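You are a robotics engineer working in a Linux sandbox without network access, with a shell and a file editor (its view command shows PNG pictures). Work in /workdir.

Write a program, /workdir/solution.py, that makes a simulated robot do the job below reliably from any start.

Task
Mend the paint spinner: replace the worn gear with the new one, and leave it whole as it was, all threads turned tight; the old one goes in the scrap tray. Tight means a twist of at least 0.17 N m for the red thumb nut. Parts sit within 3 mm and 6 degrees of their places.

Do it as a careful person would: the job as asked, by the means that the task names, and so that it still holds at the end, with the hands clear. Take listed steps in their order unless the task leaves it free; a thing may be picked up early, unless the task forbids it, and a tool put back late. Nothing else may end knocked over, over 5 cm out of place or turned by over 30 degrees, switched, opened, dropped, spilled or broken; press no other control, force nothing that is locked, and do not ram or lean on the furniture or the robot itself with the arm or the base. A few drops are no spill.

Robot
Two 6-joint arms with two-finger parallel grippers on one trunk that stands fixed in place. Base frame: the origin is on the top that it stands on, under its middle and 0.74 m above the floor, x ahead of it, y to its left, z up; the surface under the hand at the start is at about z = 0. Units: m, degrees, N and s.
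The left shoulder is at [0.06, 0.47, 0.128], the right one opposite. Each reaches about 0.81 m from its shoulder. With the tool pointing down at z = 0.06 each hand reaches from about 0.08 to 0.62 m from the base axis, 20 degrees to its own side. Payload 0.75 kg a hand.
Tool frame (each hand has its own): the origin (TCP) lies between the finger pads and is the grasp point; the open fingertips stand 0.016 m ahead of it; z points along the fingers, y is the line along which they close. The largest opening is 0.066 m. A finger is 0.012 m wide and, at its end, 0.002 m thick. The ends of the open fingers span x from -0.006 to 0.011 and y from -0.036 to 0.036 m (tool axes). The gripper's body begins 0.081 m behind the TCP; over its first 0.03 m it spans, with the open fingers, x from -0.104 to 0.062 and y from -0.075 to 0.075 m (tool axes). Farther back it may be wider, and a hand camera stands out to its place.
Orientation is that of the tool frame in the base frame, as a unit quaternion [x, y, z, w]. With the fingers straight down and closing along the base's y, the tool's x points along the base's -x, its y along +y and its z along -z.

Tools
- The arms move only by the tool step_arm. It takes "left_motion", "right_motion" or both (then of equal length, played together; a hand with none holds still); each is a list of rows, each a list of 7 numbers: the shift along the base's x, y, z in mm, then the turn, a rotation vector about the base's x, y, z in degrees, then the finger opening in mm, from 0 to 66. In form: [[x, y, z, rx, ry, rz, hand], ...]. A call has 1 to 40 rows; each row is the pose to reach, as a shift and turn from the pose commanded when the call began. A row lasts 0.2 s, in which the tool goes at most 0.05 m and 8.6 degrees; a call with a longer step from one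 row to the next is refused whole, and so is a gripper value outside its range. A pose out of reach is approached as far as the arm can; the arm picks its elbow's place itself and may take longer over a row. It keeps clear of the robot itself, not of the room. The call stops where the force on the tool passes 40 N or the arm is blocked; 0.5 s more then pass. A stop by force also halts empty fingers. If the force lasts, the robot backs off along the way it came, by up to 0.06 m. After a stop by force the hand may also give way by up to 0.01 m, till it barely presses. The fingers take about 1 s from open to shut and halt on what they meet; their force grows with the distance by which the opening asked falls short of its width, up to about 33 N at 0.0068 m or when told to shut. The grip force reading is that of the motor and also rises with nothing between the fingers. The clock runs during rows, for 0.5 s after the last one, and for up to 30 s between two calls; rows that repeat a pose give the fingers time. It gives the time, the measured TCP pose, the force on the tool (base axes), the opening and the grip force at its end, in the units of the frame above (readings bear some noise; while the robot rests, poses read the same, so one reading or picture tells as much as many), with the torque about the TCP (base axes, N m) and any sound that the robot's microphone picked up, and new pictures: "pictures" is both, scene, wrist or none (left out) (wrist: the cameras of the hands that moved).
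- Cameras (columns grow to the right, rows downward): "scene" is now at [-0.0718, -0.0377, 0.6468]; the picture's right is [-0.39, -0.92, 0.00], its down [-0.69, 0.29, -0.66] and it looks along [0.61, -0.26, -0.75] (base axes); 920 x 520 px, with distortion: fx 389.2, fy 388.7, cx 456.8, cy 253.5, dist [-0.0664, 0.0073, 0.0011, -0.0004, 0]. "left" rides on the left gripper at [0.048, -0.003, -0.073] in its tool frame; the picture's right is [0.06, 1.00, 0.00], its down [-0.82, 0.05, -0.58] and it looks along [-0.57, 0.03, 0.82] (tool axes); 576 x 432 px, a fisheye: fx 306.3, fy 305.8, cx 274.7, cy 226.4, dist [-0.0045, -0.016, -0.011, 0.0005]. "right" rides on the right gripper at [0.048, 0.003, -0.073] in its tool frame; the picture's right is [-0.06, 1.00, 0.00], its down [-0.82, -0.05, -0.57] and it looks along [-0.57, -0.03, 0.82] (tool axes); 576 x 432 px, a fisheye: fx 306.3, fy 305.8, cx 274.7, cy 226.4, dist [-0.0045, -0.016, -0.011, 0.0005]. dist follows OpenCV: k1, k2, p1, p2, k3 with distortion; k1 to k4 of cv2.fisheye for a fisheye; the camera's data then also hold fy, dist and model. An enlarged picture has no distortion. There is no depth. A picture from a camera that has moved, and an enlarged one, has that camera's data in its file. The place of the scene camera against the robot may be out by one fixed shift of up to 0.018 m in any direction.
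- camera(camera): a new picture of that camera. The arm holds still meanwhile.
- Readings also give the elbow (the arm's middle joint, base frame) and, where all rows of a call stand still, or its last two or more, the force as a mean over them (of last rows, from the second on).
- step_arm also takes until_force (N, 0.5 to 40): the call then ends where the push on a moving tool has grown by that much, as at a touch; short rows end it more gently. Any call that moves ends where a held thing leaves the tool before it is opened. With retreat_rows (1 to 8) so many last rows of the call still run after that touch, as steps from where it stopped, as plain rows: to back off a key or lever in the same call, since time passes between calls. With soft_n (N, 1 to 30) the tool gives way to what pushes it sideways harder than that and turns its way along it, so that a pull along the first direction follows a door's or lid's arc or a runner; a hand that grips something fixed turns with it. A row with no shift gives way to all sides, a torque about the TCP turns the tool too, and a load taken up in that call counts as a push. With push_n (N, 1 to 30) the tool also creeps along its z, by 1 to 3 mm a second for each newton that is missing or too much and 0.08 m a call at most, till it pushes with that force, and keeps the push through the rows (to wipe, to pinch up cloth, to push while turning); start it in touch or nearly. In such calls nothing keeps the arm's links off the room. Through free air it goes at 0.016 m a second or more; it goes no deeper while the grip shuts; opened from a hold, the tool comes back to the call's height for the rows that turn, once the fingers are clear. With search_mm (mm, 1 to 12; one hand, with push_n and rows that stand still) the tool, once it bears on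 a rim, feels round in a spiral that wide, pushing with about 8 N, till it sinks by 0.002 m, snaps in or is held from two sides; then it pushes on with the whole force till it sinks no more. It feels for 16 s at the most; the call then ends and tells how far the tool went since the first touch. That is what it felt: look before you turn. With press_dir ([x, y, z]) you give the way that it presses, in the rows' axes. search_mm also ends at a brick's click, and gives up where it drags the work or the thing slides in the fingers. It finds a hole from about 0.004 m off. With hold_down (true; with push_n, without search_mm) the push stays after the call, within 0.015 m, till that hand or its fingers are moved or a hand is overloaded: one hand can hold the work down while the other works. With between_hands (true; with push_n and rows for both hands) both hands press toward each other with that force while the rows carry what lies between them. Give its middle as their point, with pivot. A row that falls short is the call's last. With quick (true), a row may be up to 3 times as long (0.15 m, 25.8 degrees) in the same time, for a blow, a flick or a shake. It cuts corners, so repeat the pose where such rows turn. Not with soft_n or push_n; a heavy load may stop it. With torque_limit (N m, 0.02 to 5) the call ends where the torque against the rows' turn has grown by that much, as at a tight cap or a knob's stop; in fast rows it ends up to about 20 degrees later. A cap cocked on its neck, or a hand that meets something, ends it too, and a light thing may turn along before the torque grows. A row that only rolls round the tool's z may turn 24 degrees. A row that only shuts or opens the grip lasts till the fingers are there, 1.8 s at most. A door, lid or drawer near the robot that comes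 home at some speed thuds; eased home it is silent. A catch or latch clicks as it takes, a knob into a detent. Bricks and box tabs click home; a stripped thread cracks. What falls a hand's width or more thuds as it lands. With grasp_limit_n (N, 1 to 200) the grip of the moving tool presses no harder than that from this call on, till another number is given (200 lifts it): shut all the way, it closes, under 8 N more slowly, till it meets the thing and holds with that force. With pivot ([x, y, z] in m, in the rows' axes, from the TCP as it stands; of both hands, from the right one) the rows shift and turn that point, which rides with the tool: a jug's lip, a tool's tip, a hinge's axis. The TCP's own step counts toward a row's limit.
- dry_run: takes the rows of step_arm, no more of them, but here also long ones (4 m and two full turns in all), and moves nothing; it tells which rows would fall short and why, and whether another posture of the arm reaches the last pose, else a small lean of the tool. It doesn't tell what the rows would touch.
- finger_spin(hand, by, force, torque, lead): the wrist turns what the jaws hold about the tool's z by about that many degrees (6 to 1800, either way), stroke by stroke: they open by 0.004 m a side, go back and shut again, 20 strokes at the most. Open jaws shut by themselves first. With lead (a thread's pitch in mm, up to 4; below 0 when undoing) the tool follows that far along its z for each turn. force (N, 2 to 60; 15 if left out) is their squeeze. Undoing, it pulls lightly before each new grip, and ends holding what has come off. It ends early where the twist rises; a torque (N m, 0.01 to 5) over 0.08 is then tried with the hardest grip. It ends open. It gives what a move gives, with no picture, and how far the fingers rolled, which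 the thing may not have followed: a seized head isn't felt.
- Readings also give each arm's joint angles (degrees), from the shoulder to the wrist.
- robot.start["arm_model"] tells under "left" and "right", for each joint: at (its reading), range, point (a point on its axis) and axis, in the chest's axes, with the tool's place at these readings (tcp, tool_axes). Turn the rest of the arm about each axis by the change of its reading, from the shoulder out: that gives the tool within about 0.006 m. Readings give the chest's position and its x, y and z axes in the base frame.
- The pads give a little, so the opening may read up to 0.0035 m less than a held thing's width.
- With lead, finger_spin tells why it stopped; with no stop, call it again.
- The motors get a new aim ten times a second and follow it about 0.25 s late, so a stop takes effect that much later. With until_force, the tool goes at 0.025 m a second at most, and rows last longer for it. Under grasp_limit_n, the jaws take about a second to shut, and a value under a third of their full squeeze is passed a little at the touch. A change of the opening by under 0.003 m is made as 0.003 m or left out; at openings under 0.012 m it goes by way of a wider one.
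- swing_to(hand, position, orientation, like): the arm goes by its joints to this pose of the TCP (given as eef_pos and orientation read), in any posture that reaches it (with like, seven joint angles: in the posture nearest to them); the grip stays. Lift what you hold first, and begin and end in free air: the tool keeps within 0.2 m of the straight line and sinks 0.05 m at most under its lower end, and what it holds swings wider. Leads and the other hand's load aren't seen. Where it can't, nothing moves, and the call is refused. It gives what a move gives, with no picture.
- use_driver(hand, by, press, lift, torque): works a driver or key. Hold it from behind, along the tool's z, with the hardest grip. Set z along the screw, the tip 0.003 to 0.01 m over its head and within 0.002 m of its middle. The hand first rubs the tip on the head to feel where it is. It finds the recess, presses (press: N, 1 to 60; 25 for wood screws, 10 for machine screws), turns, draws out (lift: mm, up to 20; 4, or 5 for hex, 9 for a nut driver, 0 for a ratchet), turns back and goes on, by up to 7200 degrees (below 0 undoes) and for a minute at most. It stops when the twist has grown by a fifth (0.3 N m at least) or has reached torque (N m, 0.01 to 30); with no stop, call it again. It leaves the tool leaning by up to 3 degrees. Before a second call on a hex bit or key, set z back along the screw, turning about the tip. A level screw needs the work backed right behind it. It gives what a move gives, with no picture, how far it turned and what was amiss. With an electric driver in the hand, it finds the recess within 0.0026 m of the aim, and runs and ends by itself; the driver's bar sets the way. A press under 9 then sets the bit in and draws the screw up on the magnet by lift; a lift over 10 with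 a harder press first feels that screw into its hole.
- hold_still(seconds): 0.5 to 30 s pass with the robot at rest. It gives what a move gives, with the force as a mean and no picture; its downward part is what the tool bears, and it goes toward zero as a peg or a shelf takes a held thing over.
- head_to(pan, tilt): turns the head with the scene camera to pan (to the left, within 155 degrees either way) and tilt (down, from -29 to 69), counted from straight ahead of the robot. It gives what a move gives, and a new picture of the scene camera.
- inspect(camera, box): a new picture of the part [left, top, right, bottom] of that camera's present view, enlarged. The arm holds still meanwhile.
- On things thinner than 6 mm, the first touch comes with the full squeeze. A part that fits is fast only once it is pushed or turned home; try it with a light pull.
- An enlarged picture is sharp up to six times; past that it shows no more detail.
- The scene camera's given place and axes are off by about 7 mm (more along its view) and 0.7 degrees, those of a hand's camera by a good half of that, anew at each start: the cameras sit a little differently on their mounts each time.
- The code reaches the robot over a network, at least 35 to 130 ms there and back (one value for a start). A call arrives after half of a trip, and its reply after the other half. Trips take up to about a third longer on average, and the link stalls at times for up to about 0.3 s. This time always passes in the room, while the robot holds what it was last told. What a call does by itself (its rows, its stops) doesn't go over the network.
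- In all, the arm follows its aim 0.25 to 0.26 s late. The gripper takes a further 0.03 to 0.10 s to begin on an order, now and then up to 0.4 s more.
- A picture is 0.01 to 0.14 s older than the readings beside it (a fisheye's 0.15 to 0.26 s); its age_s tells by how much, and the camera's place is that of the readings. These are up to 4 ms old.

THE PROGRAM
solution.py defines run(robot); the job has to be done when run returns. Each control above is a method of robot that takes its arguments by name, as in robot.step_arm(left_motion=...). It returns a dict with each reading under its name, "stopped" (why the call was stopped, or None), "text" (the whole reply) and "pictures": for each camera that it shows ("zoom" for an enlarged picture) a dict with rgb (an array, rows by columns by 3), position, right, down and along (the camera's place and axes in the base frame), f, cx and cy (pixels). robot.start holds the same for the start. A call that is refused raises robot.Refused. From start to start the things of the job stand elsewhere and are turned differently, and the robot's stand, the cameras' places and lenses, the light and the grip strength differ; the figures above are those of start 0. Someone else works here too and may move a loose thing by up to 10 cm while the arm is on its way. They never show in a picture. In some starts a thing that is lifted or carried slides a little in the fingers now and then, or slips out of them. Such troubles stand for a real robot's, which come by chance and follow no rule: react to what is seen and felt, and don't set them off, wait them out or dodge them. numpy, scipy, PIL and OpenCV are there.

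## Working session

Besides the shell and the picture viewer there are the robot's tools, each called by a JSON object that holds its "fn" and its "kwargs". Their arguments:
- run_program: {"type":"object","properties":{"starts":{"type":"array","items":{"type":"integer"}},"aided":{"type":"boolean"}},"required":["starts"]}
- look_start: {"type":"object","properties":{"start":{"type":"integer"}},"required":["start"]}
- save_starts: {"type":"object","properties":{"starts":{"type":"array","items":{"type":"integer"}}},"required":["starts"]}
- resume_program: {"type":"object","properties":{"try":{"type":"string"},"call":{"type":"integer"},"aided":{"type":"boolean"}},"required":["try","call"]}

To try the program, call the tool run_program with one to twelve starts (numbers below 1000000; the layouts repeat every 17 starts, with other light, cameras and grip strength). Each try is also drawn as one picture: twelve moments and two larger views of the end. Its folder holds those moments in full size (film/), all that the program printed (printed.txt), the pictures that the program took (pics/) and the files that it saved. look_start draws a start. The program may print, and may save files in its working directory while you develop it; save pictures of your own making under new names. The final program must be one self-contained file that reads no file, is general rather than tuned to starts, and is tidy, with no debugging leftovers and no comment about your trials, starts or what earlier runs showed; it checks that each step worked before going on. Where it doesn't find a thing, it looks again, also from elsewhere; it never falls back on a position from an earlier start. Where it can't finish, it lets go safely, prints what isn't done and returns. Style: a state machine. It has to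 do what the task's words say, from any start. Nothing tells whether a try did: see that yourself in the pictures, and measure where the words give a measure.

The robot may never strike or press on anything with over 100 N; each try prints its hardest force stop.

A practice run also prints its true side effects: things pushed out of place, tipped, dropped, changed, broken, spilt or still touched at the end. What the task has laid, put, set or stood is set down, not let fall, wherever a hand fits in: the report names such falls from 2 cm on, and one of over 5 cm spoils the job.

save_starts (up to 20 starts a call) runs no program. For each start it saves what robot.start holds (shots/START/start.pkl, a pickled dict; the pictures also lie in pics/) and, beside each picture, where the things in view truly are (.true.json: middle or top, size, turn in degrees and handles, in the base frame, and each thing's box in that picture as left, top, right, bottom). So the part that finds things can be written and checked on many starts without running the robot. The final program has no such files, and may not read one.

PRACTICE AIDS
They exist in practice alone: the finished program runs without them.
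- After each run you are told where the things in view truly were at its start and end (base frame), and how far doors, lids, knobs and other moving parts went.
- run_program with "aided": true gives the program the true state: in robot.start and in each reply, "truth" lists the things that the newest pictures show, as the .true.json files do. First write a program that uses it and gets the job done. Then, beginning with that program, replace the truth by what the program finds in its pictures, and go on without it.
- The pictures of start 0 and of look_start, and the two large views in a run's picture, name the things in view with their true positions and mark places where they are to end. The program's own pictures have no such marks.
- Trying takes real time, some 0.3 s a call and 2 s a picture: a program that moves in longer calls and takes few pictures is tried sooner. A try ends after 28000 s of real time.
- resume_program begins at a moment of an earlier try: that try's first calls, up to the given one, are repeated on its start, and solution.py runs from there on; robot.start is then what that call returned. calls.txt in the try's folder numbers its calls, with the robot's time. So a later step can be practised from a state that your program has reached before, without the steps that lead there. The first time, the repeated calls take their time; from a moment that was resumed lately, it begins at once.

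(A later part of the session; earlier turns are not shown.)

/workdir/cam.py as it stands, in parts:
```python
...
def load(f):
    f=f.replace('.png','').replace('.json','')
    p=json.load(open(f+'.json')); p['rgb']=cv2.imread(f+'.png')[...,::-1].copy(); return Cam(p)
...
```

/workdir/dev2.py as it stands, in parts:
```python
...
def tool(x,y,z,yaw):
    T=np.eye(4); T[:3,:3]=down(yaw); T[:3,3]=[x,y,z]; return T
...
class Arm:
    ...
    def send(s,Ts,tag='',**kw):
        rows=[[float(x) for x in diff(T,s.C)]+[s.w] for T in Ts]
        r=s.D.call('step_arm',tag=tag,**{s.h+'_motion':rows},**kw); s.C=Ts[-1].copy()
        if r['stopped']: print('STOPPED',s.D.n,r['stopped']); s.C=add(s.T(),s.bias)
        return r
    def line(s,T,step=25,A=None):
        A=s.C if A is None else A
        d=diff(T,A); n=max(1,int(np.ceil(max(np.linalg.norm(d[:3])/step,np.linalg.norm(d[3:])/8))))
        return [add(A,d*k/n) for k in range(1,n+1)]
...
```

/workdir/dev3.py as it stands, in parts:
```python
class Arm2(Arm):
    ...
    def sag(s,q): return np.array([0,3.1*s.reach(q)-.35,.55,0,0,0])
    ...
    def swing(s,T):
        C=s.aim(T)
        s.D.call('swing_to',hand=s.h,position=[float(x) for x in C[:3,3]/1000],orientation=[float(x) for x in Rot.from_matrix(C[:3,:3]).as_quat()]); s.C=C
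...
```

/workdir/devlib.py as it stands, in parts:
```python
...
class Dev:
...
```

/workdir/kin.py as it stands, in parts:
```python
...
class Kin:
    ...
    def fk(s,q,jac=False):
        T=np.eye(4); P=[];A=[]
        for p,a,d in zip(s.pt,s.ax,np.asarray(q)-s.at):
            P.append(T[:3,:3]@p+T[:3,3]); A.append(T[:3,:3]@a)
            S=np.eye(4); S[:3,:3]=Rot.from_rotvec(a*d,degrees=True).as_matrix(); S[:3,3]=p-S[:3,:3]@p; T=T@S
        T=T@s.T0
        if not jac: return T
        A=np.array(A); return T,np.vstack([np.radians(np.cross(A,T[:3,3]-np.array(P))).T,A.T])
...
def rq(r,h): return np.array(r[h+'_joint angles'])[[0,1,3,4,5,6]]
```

{"fn": "run_program", "kwargs": {"starts": [0,6]}}

```text
start 0: the program ran to its end; ended at 165 s after 104 calls; force stops 0; side effects: none; picture: runs/011_start0/film.png
truly, at the start (base frame, m): paint spinner base middle [0.298, -0.077, 0.049], turned -97.0 degrees; new gear middle [0.44, -0.135, 0.019], turned -151.0 degrees; grey platter middle [0.298, -0.077, 0.068], turned -97.0 degrees; red thumb nut middle [0.298, -0.077, 0.085], turned -97.0 degrees; spinner scrap top [0.303, -0.295, 0.012], turned -70.0 degrees; scrap tray middle [0.303, -0.295, 0.021], turned -70.0 degrees; brown work board middle [0.35, -0.132, 0.004], turned -90.0 degrees; leaflet middle [0.627, -0.014, 0.133], turned -92.0 degrees
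truly, at the end (base frame, m): paint spinner base middle [0.298, -0.077, 0.049], turned -97.0 degrees; new gear middle [0.44, -0.135, 0.019], turned -151.0 degrees; grey platter middle [0.298, -0.077, 0.068], turned -97.0 degrees; red thumb nut middle [0.298, -0.077, 0.085], turned -97.0 degrees; spinner scrap top [0.303, -0.295, 0.012], turned -70.0 degrees; brown work board middle [0.35, -0.132, 0.004], turned -90.0 degrees; scrap tray middle [0.303, -0.295, 0.021], turned -70.0 degrees; leaflet middle [0.627, -0.014, 0.133], turned -92.0 degrees

start 6: the program ran to its end; ended at 157 s after 103 calls; force stops 0; side effects: none; picture: runs/011_start6/film.png
truly, at the start (base frame, m): paint spinner base middle [0.277, -0.009, 0.049], turned -58.0 degrees; new gear middle [0.416, -0.181, 0.019], turned -28.0 degrees; grey platter middle [0.277, -0.009, 0.068], turned -58.0 degrees; red thumb nut middle [0.277, -0.009, 0.085], turned -58.0 degrees; spinner scrap top [0.36, -0.306, 0.012], turned -88.0 degrees; brown work board middle [0.332, -0.032, 0.004], turned -88.0 degrees; scrap tray middle [0.36, -0.306, 0.021], turned -88.0 degrees; leaflet middle [0.62, -0.07, 0.133], turned -91.0 degrees
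truly, at the end (base frame, m): paint spinner base middle [0.277, -0.009, 0.049], turned -58.0 degrees; new gear middle [0.416, -0.181, 0.019], turned -28.0 degrees; grey platter middle [0.277, -0.009, 0.068], turned -58.0 degrees; red thumb nut middle [0.277, -0.009, 0.085], turned -58.0 degrees; spinner scrap top [0.36, -0.306, 0.012], turned -88.0 degrees; brown work board middle [0.332, -0.032, 0.004], turned -88.0 degrees; leaflet middle [0.62, -0.07, 0.133], turned -91.0 degrees; scrap tray middle [0.36, -0.306, 0.021], turned -88.0 degrees
```

```bash
cd /workdir; python - <<'EOF'
import pickle,glob,numpy as np
np.set_printoptions(precision=2,suppress=True,linewidth=170)
for f in sorted(glob.glob('runs/011*/out.pkl')):
    o=pickle.load(open(f,'rb')); print(f)
    for k,v in o.items(): print(k,np.mean(v,0),np.std(v,0))
EOF
```

```text
runs/011_start0/out.pkl
((290, -80, 135), 'glide') [-0.09 -0.37  0.17  0.1  -0.08 -0.07] [0.76 0.66 0.77 0.21 0.12 0.34]
((290, -80, 135), 'dither', 6) [ 0.22  0.21  0.15  0.04 -0.02  0.08] [0.48 1.13 1.14 0.15 0.13 0.22]
((290, -80, 135), 'down glide') [0.17 0.37 0.1  0.15 0.   0.07] [0.5  1.31 0.93 0.1  0.18 0.07]
((290, -80, 135), 'dither', 10) [-0.31 -0.31 -0.29 -0.06  0.05 -0.03] [0.67 0.83 1.   0.17 0.17 0.08]
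((290, -80, 135), 'down shoulder') [-0.07  0.09 -4.62  0.57  0.    0.  ] [0.33 0.3  0.47 0.08 0.   0.  ]
((310, -20, 135), 'glide') [ 0.02 -0.61 -3.24 -0.13  0.11 -0.13] [0.83 0.7  2.65 0.35 0.18 0.28]
((310, -20, 135), 'dither', 6) [ 0.21 -0.03 -0.05  0.08 -0.06  0.09] [0.5  0.55 2.44 0.23 0.14 0.07]
((310, -20, 135), 'down glide') [-0.4  -0.4  -1.78 -0.07  0.17  0.16] [0.46 1.05 3.3  0.21 0.24 0.29]
((310, -20, 135), 'dither', 10) [-0.22  0.02 -0.44 -0.06  0.07 -0.05] [0.71 1.08 2.46 0.19 0.19 0.23]
((310, -20, 135), 'down shoulder') [ 0.02 -0.09 -6.62  0.62  0.    0.  ] [0.28 0.37 1.97 0.21 0.   0.  ]
runs/011_start6/out.pkl
((290, -80, 135), 'glide') [ 0.09  0.38 -0.1   0.11 -0.01  0.03] [1.   1.03 1.03 0.16 0.16 0.17]
((290, -80, 135), 'dither', 6) [ 0.15  0.05  0.23 -0.04  0.02  0.  ] [1.92 1.26 1.96 0.21 0.2  0.11]
((290, -80, 135), 'down glide') [-1.02 -0.03 -0.92  0.06  0.05 -0.05] [1.83 1.41 2.74 0.37 0.25 0.14]
((290, -80, 135), 'dither', 10) [ 0.23 -0.08 -0.29  0.02 -0.03  0.03] [1.22 1.1  2.37 0.23 0.17 0.1 ]
((290, -80, 135), 'down shoulder') [ 0.03  0.38 -5.43  0.69  0.    0.  ] [0.47 0.63 0.69 0.14 0.   0.  ]
((310, -20, 135), 'glide') [-0.08 -0.58 -1.04  0.02  0.05  0.04] [1.26 1.13 5.48 0.5  0.33 0.08]
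((310, -20, 135), 'dither', 6) [-0.75  0.87  0.77  0.09 -0.05 -0.  ] [1.09 1.71 3.64 0.12 0.11 0.06]
((310, -20, 135), 'down glide') [-0.32 -1.1  -0.97 -0.16  0.16 -0.01] [1.45 2.1  4.48 0.33 0.16 0.07]
((310, -20, 135), 'dither', 10) [ 0.41 -0.91 -0.96 -0.11  0.04  0.03] [1.28 0.58 2.29 0.29 0.19 0.03]
((310, -20, 135), 'down shoulder') [-0.04  0.4  -8.85  0.93  0.    0.  ] [0.38 0.87 1.99 0.21 0.   0.  ]
```

```bash
cd /workdir; cat > e10.py <<'EOF'
def run(robot):
    D=Dev(robot); R=Arm2(D,'right',robot.start); L=Arm2(D,'left',robot.start)
    L.swing(tool(250,300,200,150)); out=[]
    T=tool(300,-50,135,-100); R.swing(T)
    q=R.qg.copy(); qc=q-R.sag(q)
    R.send([R.K.fk(qc+2*np.array([.7,1.1,.9,.5,.6,.8])*(1-i/14)*(-1)**i) for i in range(15)])
    for j,st in ((0,.1),(1,.2),(2,.15),(3,.08),(4,.08)):
        for k in list(range(1,10))+list(range(8,-10,-1))+[0]:
            d=np.zeros(6); d[j]=k*st
            R.send([R.K.fk(qc+d)]); out.append((j,qc+d,R.T(),rq(D.last,'right'),R.q()))
    pickle.dump(out,open('out.pkl','wb'))
EOF
cat devlib.py kin.py cam.py dev2.py dev3.py e10.py > solution.py
```

```text
(no output)
```

{"fn": "run_program", "kwargs": {"starts": [0,6], "aided": true}}

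```text
start 0: the program crashed; ended at 3 s after 3 calls; force stops 0; side effects: none; picture: runs/012_start0/film.png
truly, at the start (base frame, m): paint spinner base middle [0.298, -0.077, 0.049], turned -97.0 degrees; new gear middle [0.44, -0.135, 0.019], turned -151.0 degrees; grey platter middle [0.298, -0.077, 0.068], turned -97.0 degrees; red thumb nut middle [0.298, -0.077, 0.085], turned -97.0 degrees; spinner scrap top [0.303, -0.295, 0.012], turned -70.0 degrees; scrap tray middle [0.303, -0.295, 0.021], turned -70.0 degrees; brown work board middle [0.35, -0.132, 0.004], turned -90.0 degrees; leaflet middle [0.627, -0.014, 0.133], turned -92.0 degrees
truly, at the end (base frame, m): paint spinner base middle [0.298, -0.077, 0.049], turned -97.0 degrees; new gear middle [0.44, -0.135, 0.019], turned -151.0 degrees; grey platter middle [0.298, -0.077, 0.068], turned -97.0 degrees; red thumb nut middle [0.298, -0.077, 0.085], turned -97.0 degrees; spinner scrap top [0.303, -0.295, 0.012], turned -70.0 degrees; brown work board middle [0.35, -0.132, 0.004], turned -90.0 degrees; scrap tray middle [0.303, -0.295, 0.021], turned -70.0 degrees; leaflet middle [0.627, -0.014, 0.133], turned -92.0 degrees
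Traceback (most recent call last):
  File "solution.py", line 275, in run
    R.send([R.K.fk(qc+2*np.array([.7,1.1,.9,.5,.6,.8])*(1-i/14)*(-1)**i) for i in range(15)])
    ~~~~~~^^^^^^^^^^^^^^^^^^^^^^^^^^^^^^^^^^^^^^^^^^^^^^^^^^^^^^^^^^^^^^^^^^^^^^^^^^^^^^^^^^^
  File "solution.py", line 166, in send
    r=s.D.call('step_arm',tag=tag,**{s.h+'_motion':rows},**kw); s.C=Ts[-1].copy()
  File "solution.py", line 14, in call
    r=getattr(s.r,name)(**kw); s.n+=1
Refused: row 2 steps farther than a row can; nothing moved

start 6: the program crashed; ended at 4 s after 3 calls; force stops 0; side effects: none; picture: runs/012_start6/film.png
truly, at the start (base frame, m): paint spinner base middle [0.277, -0.009, 0.049], turned -58.0 degrees; new gear middle [0.416, -0.181, 0.019], turned -28.0 degrees; grey platter middle [0.277, -0.009, 0.068], turned -58.0 degrees; red thumb nut middle [0.277, -0.009, 0.085], turned -58.0 degrees; spinner scrap top [0.36, -0.306, 0.012], turned -88.0 degrees; brown work board middle [0.332, -0.032, 0.004], turned -88.0 degrees; scrap tray middle [0.36, -0.306, 0.021], turned -88.0 degrees; leaflet middle [0.62, -0.07, 0.133], turned -91.0 degrees
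truly, at the end (base frame, m): paint spinner base middle [0.277, -0.009, 0.049], turned -58.0 degrees; new gear middle [0.416, -0.181, 0.019], turned -28.0 degrees; grey platter middle [0.277, -0.009, 0.068], turned -58.0 degrees; red thumb nut middle [0.277, -0.009, 0.085], turned -58.0 degrees; spinner scrap top [0.36, -0.306, 0.012], turned -88.0 degrees; brown work board middle [0.332, -0.032, 0.004], turned -88.0 degrees; scrap tray middle [0.36, -0.306, 0.021], turned -88.0 degrees; leaflet middle [0.62, -0.07, 0.133], turned -91.0 degrees
Traceback (most recent call last):
  File "solution.py", line 275, in run
    R.send([R.K.fk(qc+2*np.array([.7,1.1,.9,.5,.6,.8])*(1-i/14)*(-1)**i) for i in range(15)])
    ~~~~~~^^^^^^^^^^^^^^^^^^^^^^^^^^^^^^^^^^^^^^^^^^^^^^^^^^^^^^^^^^^^^^^^^^^^^^^^^^^^^^^^^^^
  File "solution.py", line 166, in send
    r=s.D.call('step_arm',tag=tag,**{s.h+'_motion':rows},**kw); s.C=Ts[-1].copy()
  File "solution.py", line 14, in call
    r=getattr(s.r,name)(**kw); s.n+=1
Refused: row 2 steps farther than a row can; nothing moved
```

```bash
cd /workdir; python - <<'EOF'
import pickle,glob,numpy as np
import matplotlib
EOF
cat > plot.py <<'EOF'
import numpy as np, cv2
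COL=[(255,0,0),(0,160,0),(0,0,255),(200,0,200),(0,160,200),(0,0,0),(120,120,120)]
def plot(series,w=900,h=300,title=''):
    im=np.full((h,w,3),255,np.uint8); lo=min(np.min(s) for s in series); hi=max(np.max(s) for s in series)+1e-9
    Y=lambda v:int(h-15-(v-lo)/(hi-lo)*(h-30))
    for v in np.linspace(lo,hi,5): cv2.line(im,(0,Y(v)),(w,Y(v)),(230,230,230)); cv2.putText(im,'%.2f'%v,(0,Y(v)),0,0.4,(0,0,0))
    for s,c in zip(series,COL):
        p=np.array([[40+i*(w-50)/max(1,len(s)-1),Y(v)] for i,v in enumerate(s)],np.int32); cv2.polylines(im,[p],False,c,1,cv2.LINE_AA)
    cv2.putText(im,title,(60,12),0,0.45,(0,0,0)); return im
EOF
python - <<'EOF'
import pickle,glob,numpy as np,cv2
from plot import *
cols=[]
for f in sorted(glob.glob('runs/012*/out.pkl')):
    o=pickle.load(open(f,'rb')); qc=np.array([x[1] for x in o]); q=np.array([x[4] for x in o]); qr=np.array([x[3] for x in o])
    cols.append(np.vstack([plot([qc[:,j]-qc[-1,j],q[:,j]-qc[-1,j],qr[:,j]-qc[-1,j]],800,190,'joint %d'%j) for j in range(6)]))
cv2.imwrite('view/a.png',np.hstack(cols))
EOF
```

```text
Traceback (most recent call last):
  File "<stdin>", line 2, in <module>
ModuleNotFoundError: No module named 'matplotlib'
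Traceback (most recent call last):
  File "<stdin>", line 7, in <module>
ValueError: need at least one array to concatenate
```

View /workdir/view/a.png

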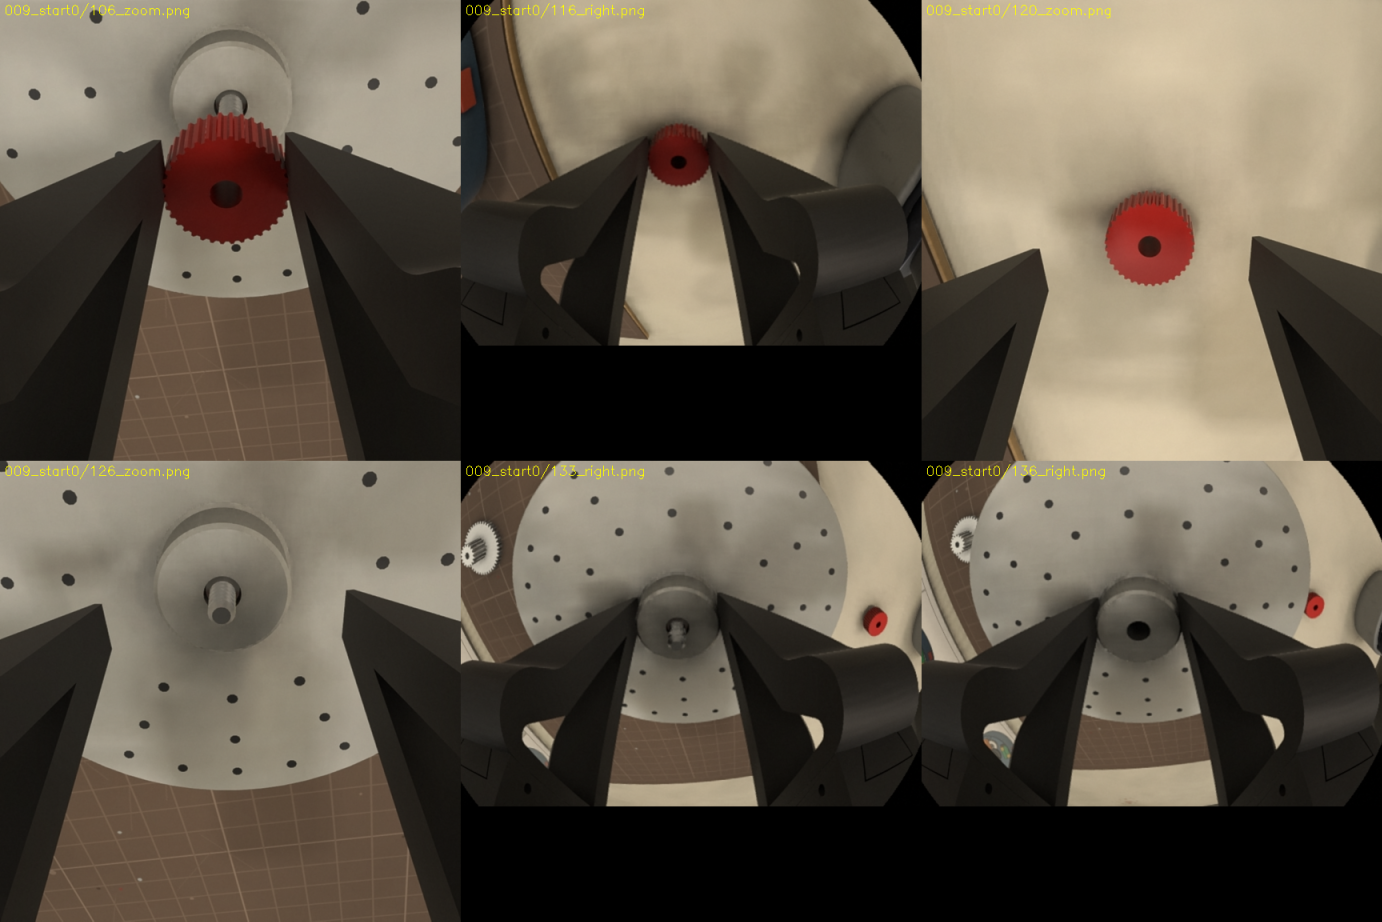

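```bash
cd /workdir; sed -i 's|R.send(\[R.K.fk(qc+2\*np.array(\[.7,1.1,.9,.5,.6,.8\])\*(1-i/14)\*(-1)\*\*i) for i in range(15)\])|R.send([R.K.fk(qc+np.array([.7,1.2,.9,.5,.6,.8])*(1-i/12)*(-1)**i) for i in range(13) for _ in (0,1)])|' e10.py; grep -n "R.send(\[R.K.fk(qc+np" e10.py; cat devlib.py kin.py cam.py dev2.py dev3.py e10.py > solution.py
```

```text
6:    R.send([R.K.fk(qc+np.array([.7,1.2,.9,.5,.6,.8])*(1-i/12)*(-1)**i) for i in range(13) for _ in (0,1)])
```

{"fn": "run_program", "kwargs": {"starts": [0,6], "aided": true}}

```text
start 0: the program ran to its end; ended at 123 s after 143 calls; force stops 0; side effects: none; picture: runs/013_start0/film.png
truly, at the start (base frame, m): paint spinner base middle [0.298, -0.077, 0.049], turned -97.0 degrees; new gear middle [0.44, -0.135, 0.019], turned -151.0 degrees; grey platter middle [0.298, -0.077, 0.068], turned -97.0 degrees; red thumb nut middle [0.298, -0.077, 0.085], turned -97.0 degrees; spinner scrap top [0.303, -0.295, 0.012], turned -70.0 degrees; scrap tray middle [0.303, -0.295, 0.021], turned -70.0 degrees; brown work board middle [0.35, -0.132, 0.004], turned -90.0 degrees; leaflet middle [0.627, -0.014, 0.133], turned -92.0 degrees
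truly, at the end (base frame, m): paint spinner base middle [0.298, -0.077, 0.049], turned -97.0 degrees; new gear middle [0.44, -0.135, 0.019], turned -151.0 degrees; grey platter middle [0.298, -0.077, 0.068], turned -97.0 degrees; red thumb nut middle [0.298, -0.077, 0.085], turned -97.0 degrees; spinner scrap top [0.303, -0.295, 0.012], turned -70.0 degrees; brown work board middle [0.35, -0.132, 0.004], turned -90.0 degrees; scrap tray middle [0.303, -0.295, 0.021], turned -70.0 degrees; leaflet middle [0.627, -0.014, 0.133], turned -92.0 degrees

start 6: the program ran to its end; ended at 114 s after 143 calls; force stops 0; side effects: none; picture: runs/013_start6/film.png
truly, at the start (base frame, m): paint spinner base middle [0.277, -0.009, 0.049], turned -58.0 degrees; new gear middle [0.416, -0.181, 0.019], turned -28.0 degrees; grey platter middle [0.277, -0.009, 0.068], turned -58.0 degrees; red thumb nut middle [0.277, -0.009, 0.085], turned -58.0 degrees; spinner scrap top [0.36, -0.306, 0.012], turned -88.0 degrees; brown work board middle [0.332, -0.032, 0.004], turned -88.0 degrees; scrap tray middle [0.36, -0.306, 0.021], turned -88.0 degrees; leaflet middle [0.62, -0.07, 0.133], turned -91.0 degrees
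truly, at the end (base frame, m): paint spinner base middle [0.277, -0.009, 0.049], turned -58.0 degrees; new gear middle [0.416, -0.181, 0.019], turned -28.0 degrees; grey platter middle [0.277, -0.009, 0.068], turned -58.0 degrees; red thumb nut middle [0.277, -0.009, 0.085], turned -58.0 degrees; spinner scrap top [0.36, -0.306, 0.012], turned -88.0 degrees; brown work board middle [0.332, -0.032, 0.004], turned -88.0 degrees; scrap tray middle [0.36, -0.306, 0.021], turned -88.0 degrees; leaflet middle [0.62, -0.07, 0.133], turned -91.0 degrees
```

```bash
cd /workdir; python - <<'EOF'
import pickle,glob,numpy as np,cv2
from plot import *
cols=[]
for f in sorted(glob.glob('runs/013*/out.pkl')):
    o=pickle.load(open(f,'rb')); qc=np.array([x[1] for x in o]); q=np.array([x[4] for x in o]); qr=np.array([x[3] for x in o])
    cols.append(np.vstack([plot([qc[:,j]-qc[-1,j],q[:,j]-qc[-1,j],qr[:,j]-qc[-1,j]],800,170,'joint %d'%j) for j in range(6)]))
cv2.imwrite('view/joints.png',np.hstack(cols)); print('ok')
EOF
```

```text
ok
```

```bash
cd /workdir; ls; ls runs; cat devlib.py kin.py cam.py
```

```text
a2.py
cam.py
dev2.py
dev3.py
devlib.py
e1.py
e10.py
e2.py
e3.py
e4.py
e5.py
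e6.py
e7.py
e8.py
e9.py
kin.py
pics
plot.py
runs
shots
solution.py
start0
tools_sheet.py
view
002_start0
003_start0
004_start0
004_start3
004_start6
005_start0
005_start3
006_start0
007_start0
008_start0
009_start0
010_start0
010_start10
010_start3
010_start6
011_start0
011_start6
012_start0
012_start6
013_start0
013_start6
import numpy as np, pickle, time
from scipy.spatial.transform import Rotation as Rot
LOG=[]
def down(yaw):
    """tool pointing down with its x along the azimuth yaw"""
    c,s=np.cos(np.radians(yaw)),np.sin(np.radians(yaw))
    return np.array([[c,s,0],[s,-c,0],[0,0,-1.]]).T
class Dev:
    def __init__(s,robot):
        s.r=robot; s.last=robot.start; s.n=0
        s.grip={h:robot.start[h+'_width']*1000 for h in('left','right')}
        s.truth={t['name']:t for t in robot.start.get('truth',[])}
    def call(s,name,tag='',**kw):
        r=getattr(s.r,name)(**kw); s.n+=1
        if 'left_eef_pos' in r: s.last=r
        for t in r.get('truth',[]) or []: s.truth[t['name']]=t
        rec={k:v for k,v in r.items() if k!='pictures'}
        rec['pictures']={c:{k:v for k,v in p.items() if k!='rgb'} for c,p in r.get('pictures',{}).items()}
        rec.update(n=s.n,call=name,tag=tag,kw=kw)
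        LOG.append(rec)
        return r
    def pose(s,h):
        return np.array(s.last[h+'_eef_pos']),Rot.from_quat(s.last[h+'_orientation']).as_matrix()
    def rel(s,h,d=(0,0,0),rv=(0,0,0),grip=None,step=25.,hold=0,tag='',n=None,**kw):
        d=np.array(d,float); rv=np.array(rv,float)
        if grip is not None: s.grip[h]=grip
        n=n or max(1,int(np.ceil(max(np.linalg.norm(d)/step,np.linalg.norm(rv)/8))))
        rows=[list(d*k/n)+list(rv*k/n)+[s.grip[h]] for k in range(1,n+1)]
        rows+= [rows[-1]]*hold
        return s.call('step_arm',tag=tag,**{h+'_motion':[[float(x) for x in r] for r in rows]},**kw)
    def goto(s,h,p,R,it=1,**kw):
        for i in range(it):
            p0,R0=s.pose(h)
            r=s.rel(h,(np.array(p)-p0)*1000,Rot.from_matrix(R@R0.T).as_rotvec(degrees=True),**kw)
            p0,R0=s.pose(h)
            print('goto',h,s.n,'err',np.round((p0-p)*1000,1),np.round(Rot.from_matrix(R0@R.T).as_rotvec(degrees=True),2),r['stopped'],r[h+'_ft_force'],r[h+'_joint angles'])
        return r
    def show(s,h,tag=''):
        r=s.last
        print(tag,s.n,r['clock'],r[h+'_eef_pos'],r[h+'_orientation'],'F',r[h+'_ft_force'],'T',r[h+'_wrist_torque'],'w',r[h+'_width'],r[h+'_gripper_force'],r[h+'_joint angles'],r['stopped'])
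    def save(s):
        pickle.dump(LOG,open('log.pkl','wb'))
import numpy as np
from scipy.spatial.transform import Rotation as Rot
class Kin:
    def __init__(s,m,chest):
        ix=[0,1,3,4,5,6]
        s.at=np.array(m['at'])[ix]; s.pt=(np.array(m['point'])[ix]+chest)*1000; s.ax=np.array(m['axis'])[ix]
        s.ax/=np.linalg.norm(s.ax,axis=1)[:,None]
        s.T0=np.eye(4); u,_,v=np.linalg.svd(np.array(m['tool_axes']).T); s.T0[:3,:3]=u@v; s.T0[:3,3]=(np.array(m['tcp'])+chest)*1000
    def fk(s,q,jac=False):
        T=np.eye(4); P=[];A=[]
        for p,a,d in zip(s.pt,s.ax,np.asarray(q)-s.at):
            P.append(T[:3,:3]@p+T[:3,3]); A.append(T[:3,:3]@a)
            S=np.eye(4); S[:3,:3]=Rot.from_rotvec(a*d,degrees=True).as_matrix(); S[:3,3]=p-S[:3,:3]@p; T=T@S
        T=T@s.T0
        if not jac: return T
        A=np.array(A); return T,np.vstack([np.radians(np.cross(A,T[:3,3]-np.array(P))).T,A.T])
    def ik(s,T,q):
        q=np.array(q,float)
        for i in range(40):
            F,J=s.fk(q,True); e=diff(T,F); dq=np.linalg.solve(J.T@J+1e-3*np.eye(6),J.T@e)
            q+=dq*min(1,15/max(1e-9,abs(dq).max()))
            if abs(e).max()<1e-3: break
        return q
def diff(A,B): return np.r_[A[:3,3]-B[:3,3],Rot.from_matrix(A[:3,:3]@B[:3,:3].T).as_rotvec(degrees=True)]
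def rpose(r,h):
    T=np.eye(4); T[:3,:3]=Rot.from_quat(r[h+'_orientation']).as_matrix(); T[:3,3]=np.array(r[h+'_eef_pos'])*1000; return T
def rq(r,h): return np.array(r[h+'_joint angles'])[[0,1,3,4,5,6]]
import json, numpy as np, cv2
from scipy.spatial.transform import Rotation as Rot
from scipy.optimize import least_squares
class Cam:
    def __init__(s,p):
        s.rgb=p['rgb']; s.fx=p['f']; s.fy=p.get('fy',p['f']); s.cx=p['cx']; s.cy=p['cy']
        s.model=p.get('model','pinhole'); s.dist=np.array(p.get('dist',[0]*5),float)
        R=np.array([p['right'],p['down'],p['along']],float).T
        u,_,v=np.linalg.svd(R); s.T=np.eye(4); s.T[:3,:3]=u@v; s.T[:3,3]=np.array(p['position'])*1000
    def project(s,X):
        X=np.asarray(X,float); x,y,z=X[...,0],X[...,1],X[...,2]; k=s.dist
        if s.model=='fisheye':
            r=np.hypot(x,y)+1e-12; t=np.arctan2(r,z); t2=t*t
            d=t*(1+t2*(k[0]+t2*(k[1]+t2*(k[2]+t2*k[3]))))/r; a,b=x*d,y*d
        else:
            a,b=x/z,y/z
            if s.model=='radial':
                r2=a*a+b*b; g=1+r2*(k[0]+r2*(k[1]+r2*k[4]))
                a,b=a*g+2*k[2]*a*b+k[3]*(r2+2*a*a),b*g+k[2]*(r2+2*b*b)+2*k[3]*a*b
        return np.stack([s.fx*a+s.cx,s.fy*b+s.cy],-1)
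    def rays(s,uv):
        uv=np.asarray(uv,float).reshape(-1,2); a=(uv[:,0]-s.cx)/s.fx; b=(uv[:,1]-s.cy)/s.fy; k=s.dist
        if s.model=='fisheye':
            d=np.hypot(a,b)+1e-12; t=d.copy()
            for _ in range(12):
                t2=t*t; t=d/(1+t2*(k[0]+t2*(k[1]+t2*(k[2]+t2*k[3]))))
            return np.stack([np.sin(t)*a/d,np.sin(t)*b/d,np.cos(t)],-1)
        if s.model=='radial':
            p=cv2.undistortPoints(np.stack([a,b],-1)[:,None],np.eye(3),k)[:,0]; a,b=p[:,0],p[:,1]
        v=np.stack([a,b,np.ones_like(a)],-1); return v/np.linalg.norm(v,axis=1)[:,None]
def load(f):
    f=f.replace('.png','').replace('.json','')
    p=json.load(open(f+'.json')); p['rgb']=cv2.imread(f+'.png')[...,::-1].copy(); return Cam(p)
def se3(v):
    T=np.eye(4); T[:3,:3]=Rot.from_rotvec(v[3:6],degrees=True).as_matrix(); T[:3,3]=v[:3]; return T
def vec(T): return np.r_[T[:3,3],Rot.from_matrix(T[:3,:3]).as_rotvec(degrees=True)]
def ap(T,X): return np.asarray(X,float)@T[:3,:3].T+T[:3,3]
inv=np.linalg.inv
def on_plane(cam,T,uv,z):
    d=cam.rays(uv)@T[:3,:3].T; return T[:3,3]+d*((z-T[2,3])/d[:,2])[:,None]
def dots(cam,size):
    g=cv2.cvtColor(cam.rgb,cv2.COLOR_RGB2GRAY).astype(np.float32)
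    k=cv2.getStructuringElement(cv2.MORPH_ELLIPSE,(size,size))
    bg=cv2.morphologyEx(cv2.GaussianBlur(g,(0,0),0.7),cv2.MORPH_CLOSE,k)
    d=(bg-g)/np.maximum(bg,60)
    n,lab,st,ce=cv2.connectedComponentsWithStats((d>0.3).astype(np.uint8))
    out=[]
    for i in range(1,n):
        x,y,w,h,a=st[i]
        if a<3 or max(w,h)>size or a<0.5*w*h or max(w,h)>2.2*min(w,h) or x<3 or y<3 or x+w>g.shape[1]-3 or y+h>g.shape[0]-3: continue
        sub=np.clip(d[y-2:y+h+2,x-2:x+w+2]-0.08,0,None); yy,xx=np.mgrid[y-2:y+h+2,x-2:x+w+2]
        out.append([(sub*xx).sum()/sub.sum(),(sub*yy).sum()/sub.sum(),a])
    return np.array(out)
def ringpts(r,n,z,a0=0):
    a=np.radians(a0)+np.arange(n)*2*np.pi/n
    return np.stack([r*np.cos(a),r*np.sin(a),np.full(n,z)],-1)
DOTS=np.vstack([ringpts(40,12,0),ringpts(56,12,0),ringpts(70,24,0)])
def fit_dots(cam,guess,size=11,z=62):
    """guess: xy of the platter's middle in the camera's read frame; returns T_cam_dots"""
    d=dots(cam,size)
    P=on_plane(cam,cam.T,d[:,:2],z)
    k=np.hypot(*(P[:,:2]-guess).T)<100; d=d[k]; P=P[k,:2]
    best=None
    from scipy.spatial import cKDTree
    tr=cKDTree(P)
    g=np.arange(-24,25,2.); G=np.stack(np.meshgrid(g,g),-1).reshape(-1,2)+guess
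    for a in np.arange(0,30,2.):
        for sc in (0.92,1,1.08):
            M=ap(se3([0,0,0,0,0,a]),DOTS)[:,:2]*sc
            dd=tr.query((G[:,None]+M[None]).reshape(-1,2))[0].reshape(len(G),-1)
            s=np.exp(-dd**2/18).sum(1); i=s.argmax()
            if best is None or s[i]>best[0]: best=(s[i],G[i],a,sc)
    _,c,a,sc=best
    dd,j=tr.query(ap(se3([0,0,0,0,0,a]),DOTS)[:,:2]*sc+c); ok=dd<5
    T=inv(cam.T)@se3([c[0],c[1],z,0,0,a]); ti=cKDTree(d[:,:2])
    for it in range(4):
        f=lambda v:(cam.project(ap(T@se3(v),DOTS[ok]))-d[j[ok],:2]).ravel()
        r=least_squares(f,np.zeros(6),loss='soft_l1',f_scale=0.5); T=T@se3(r.x)
        dd,j=ti.query(cam.project(ap(T,DOTS))); ok=dd<(5,3,2,1.5)[it]*max(1,cam.fx/600)
    return T,ok,d[j],np.sqrt(np.mean(dd[ok]**2))
```

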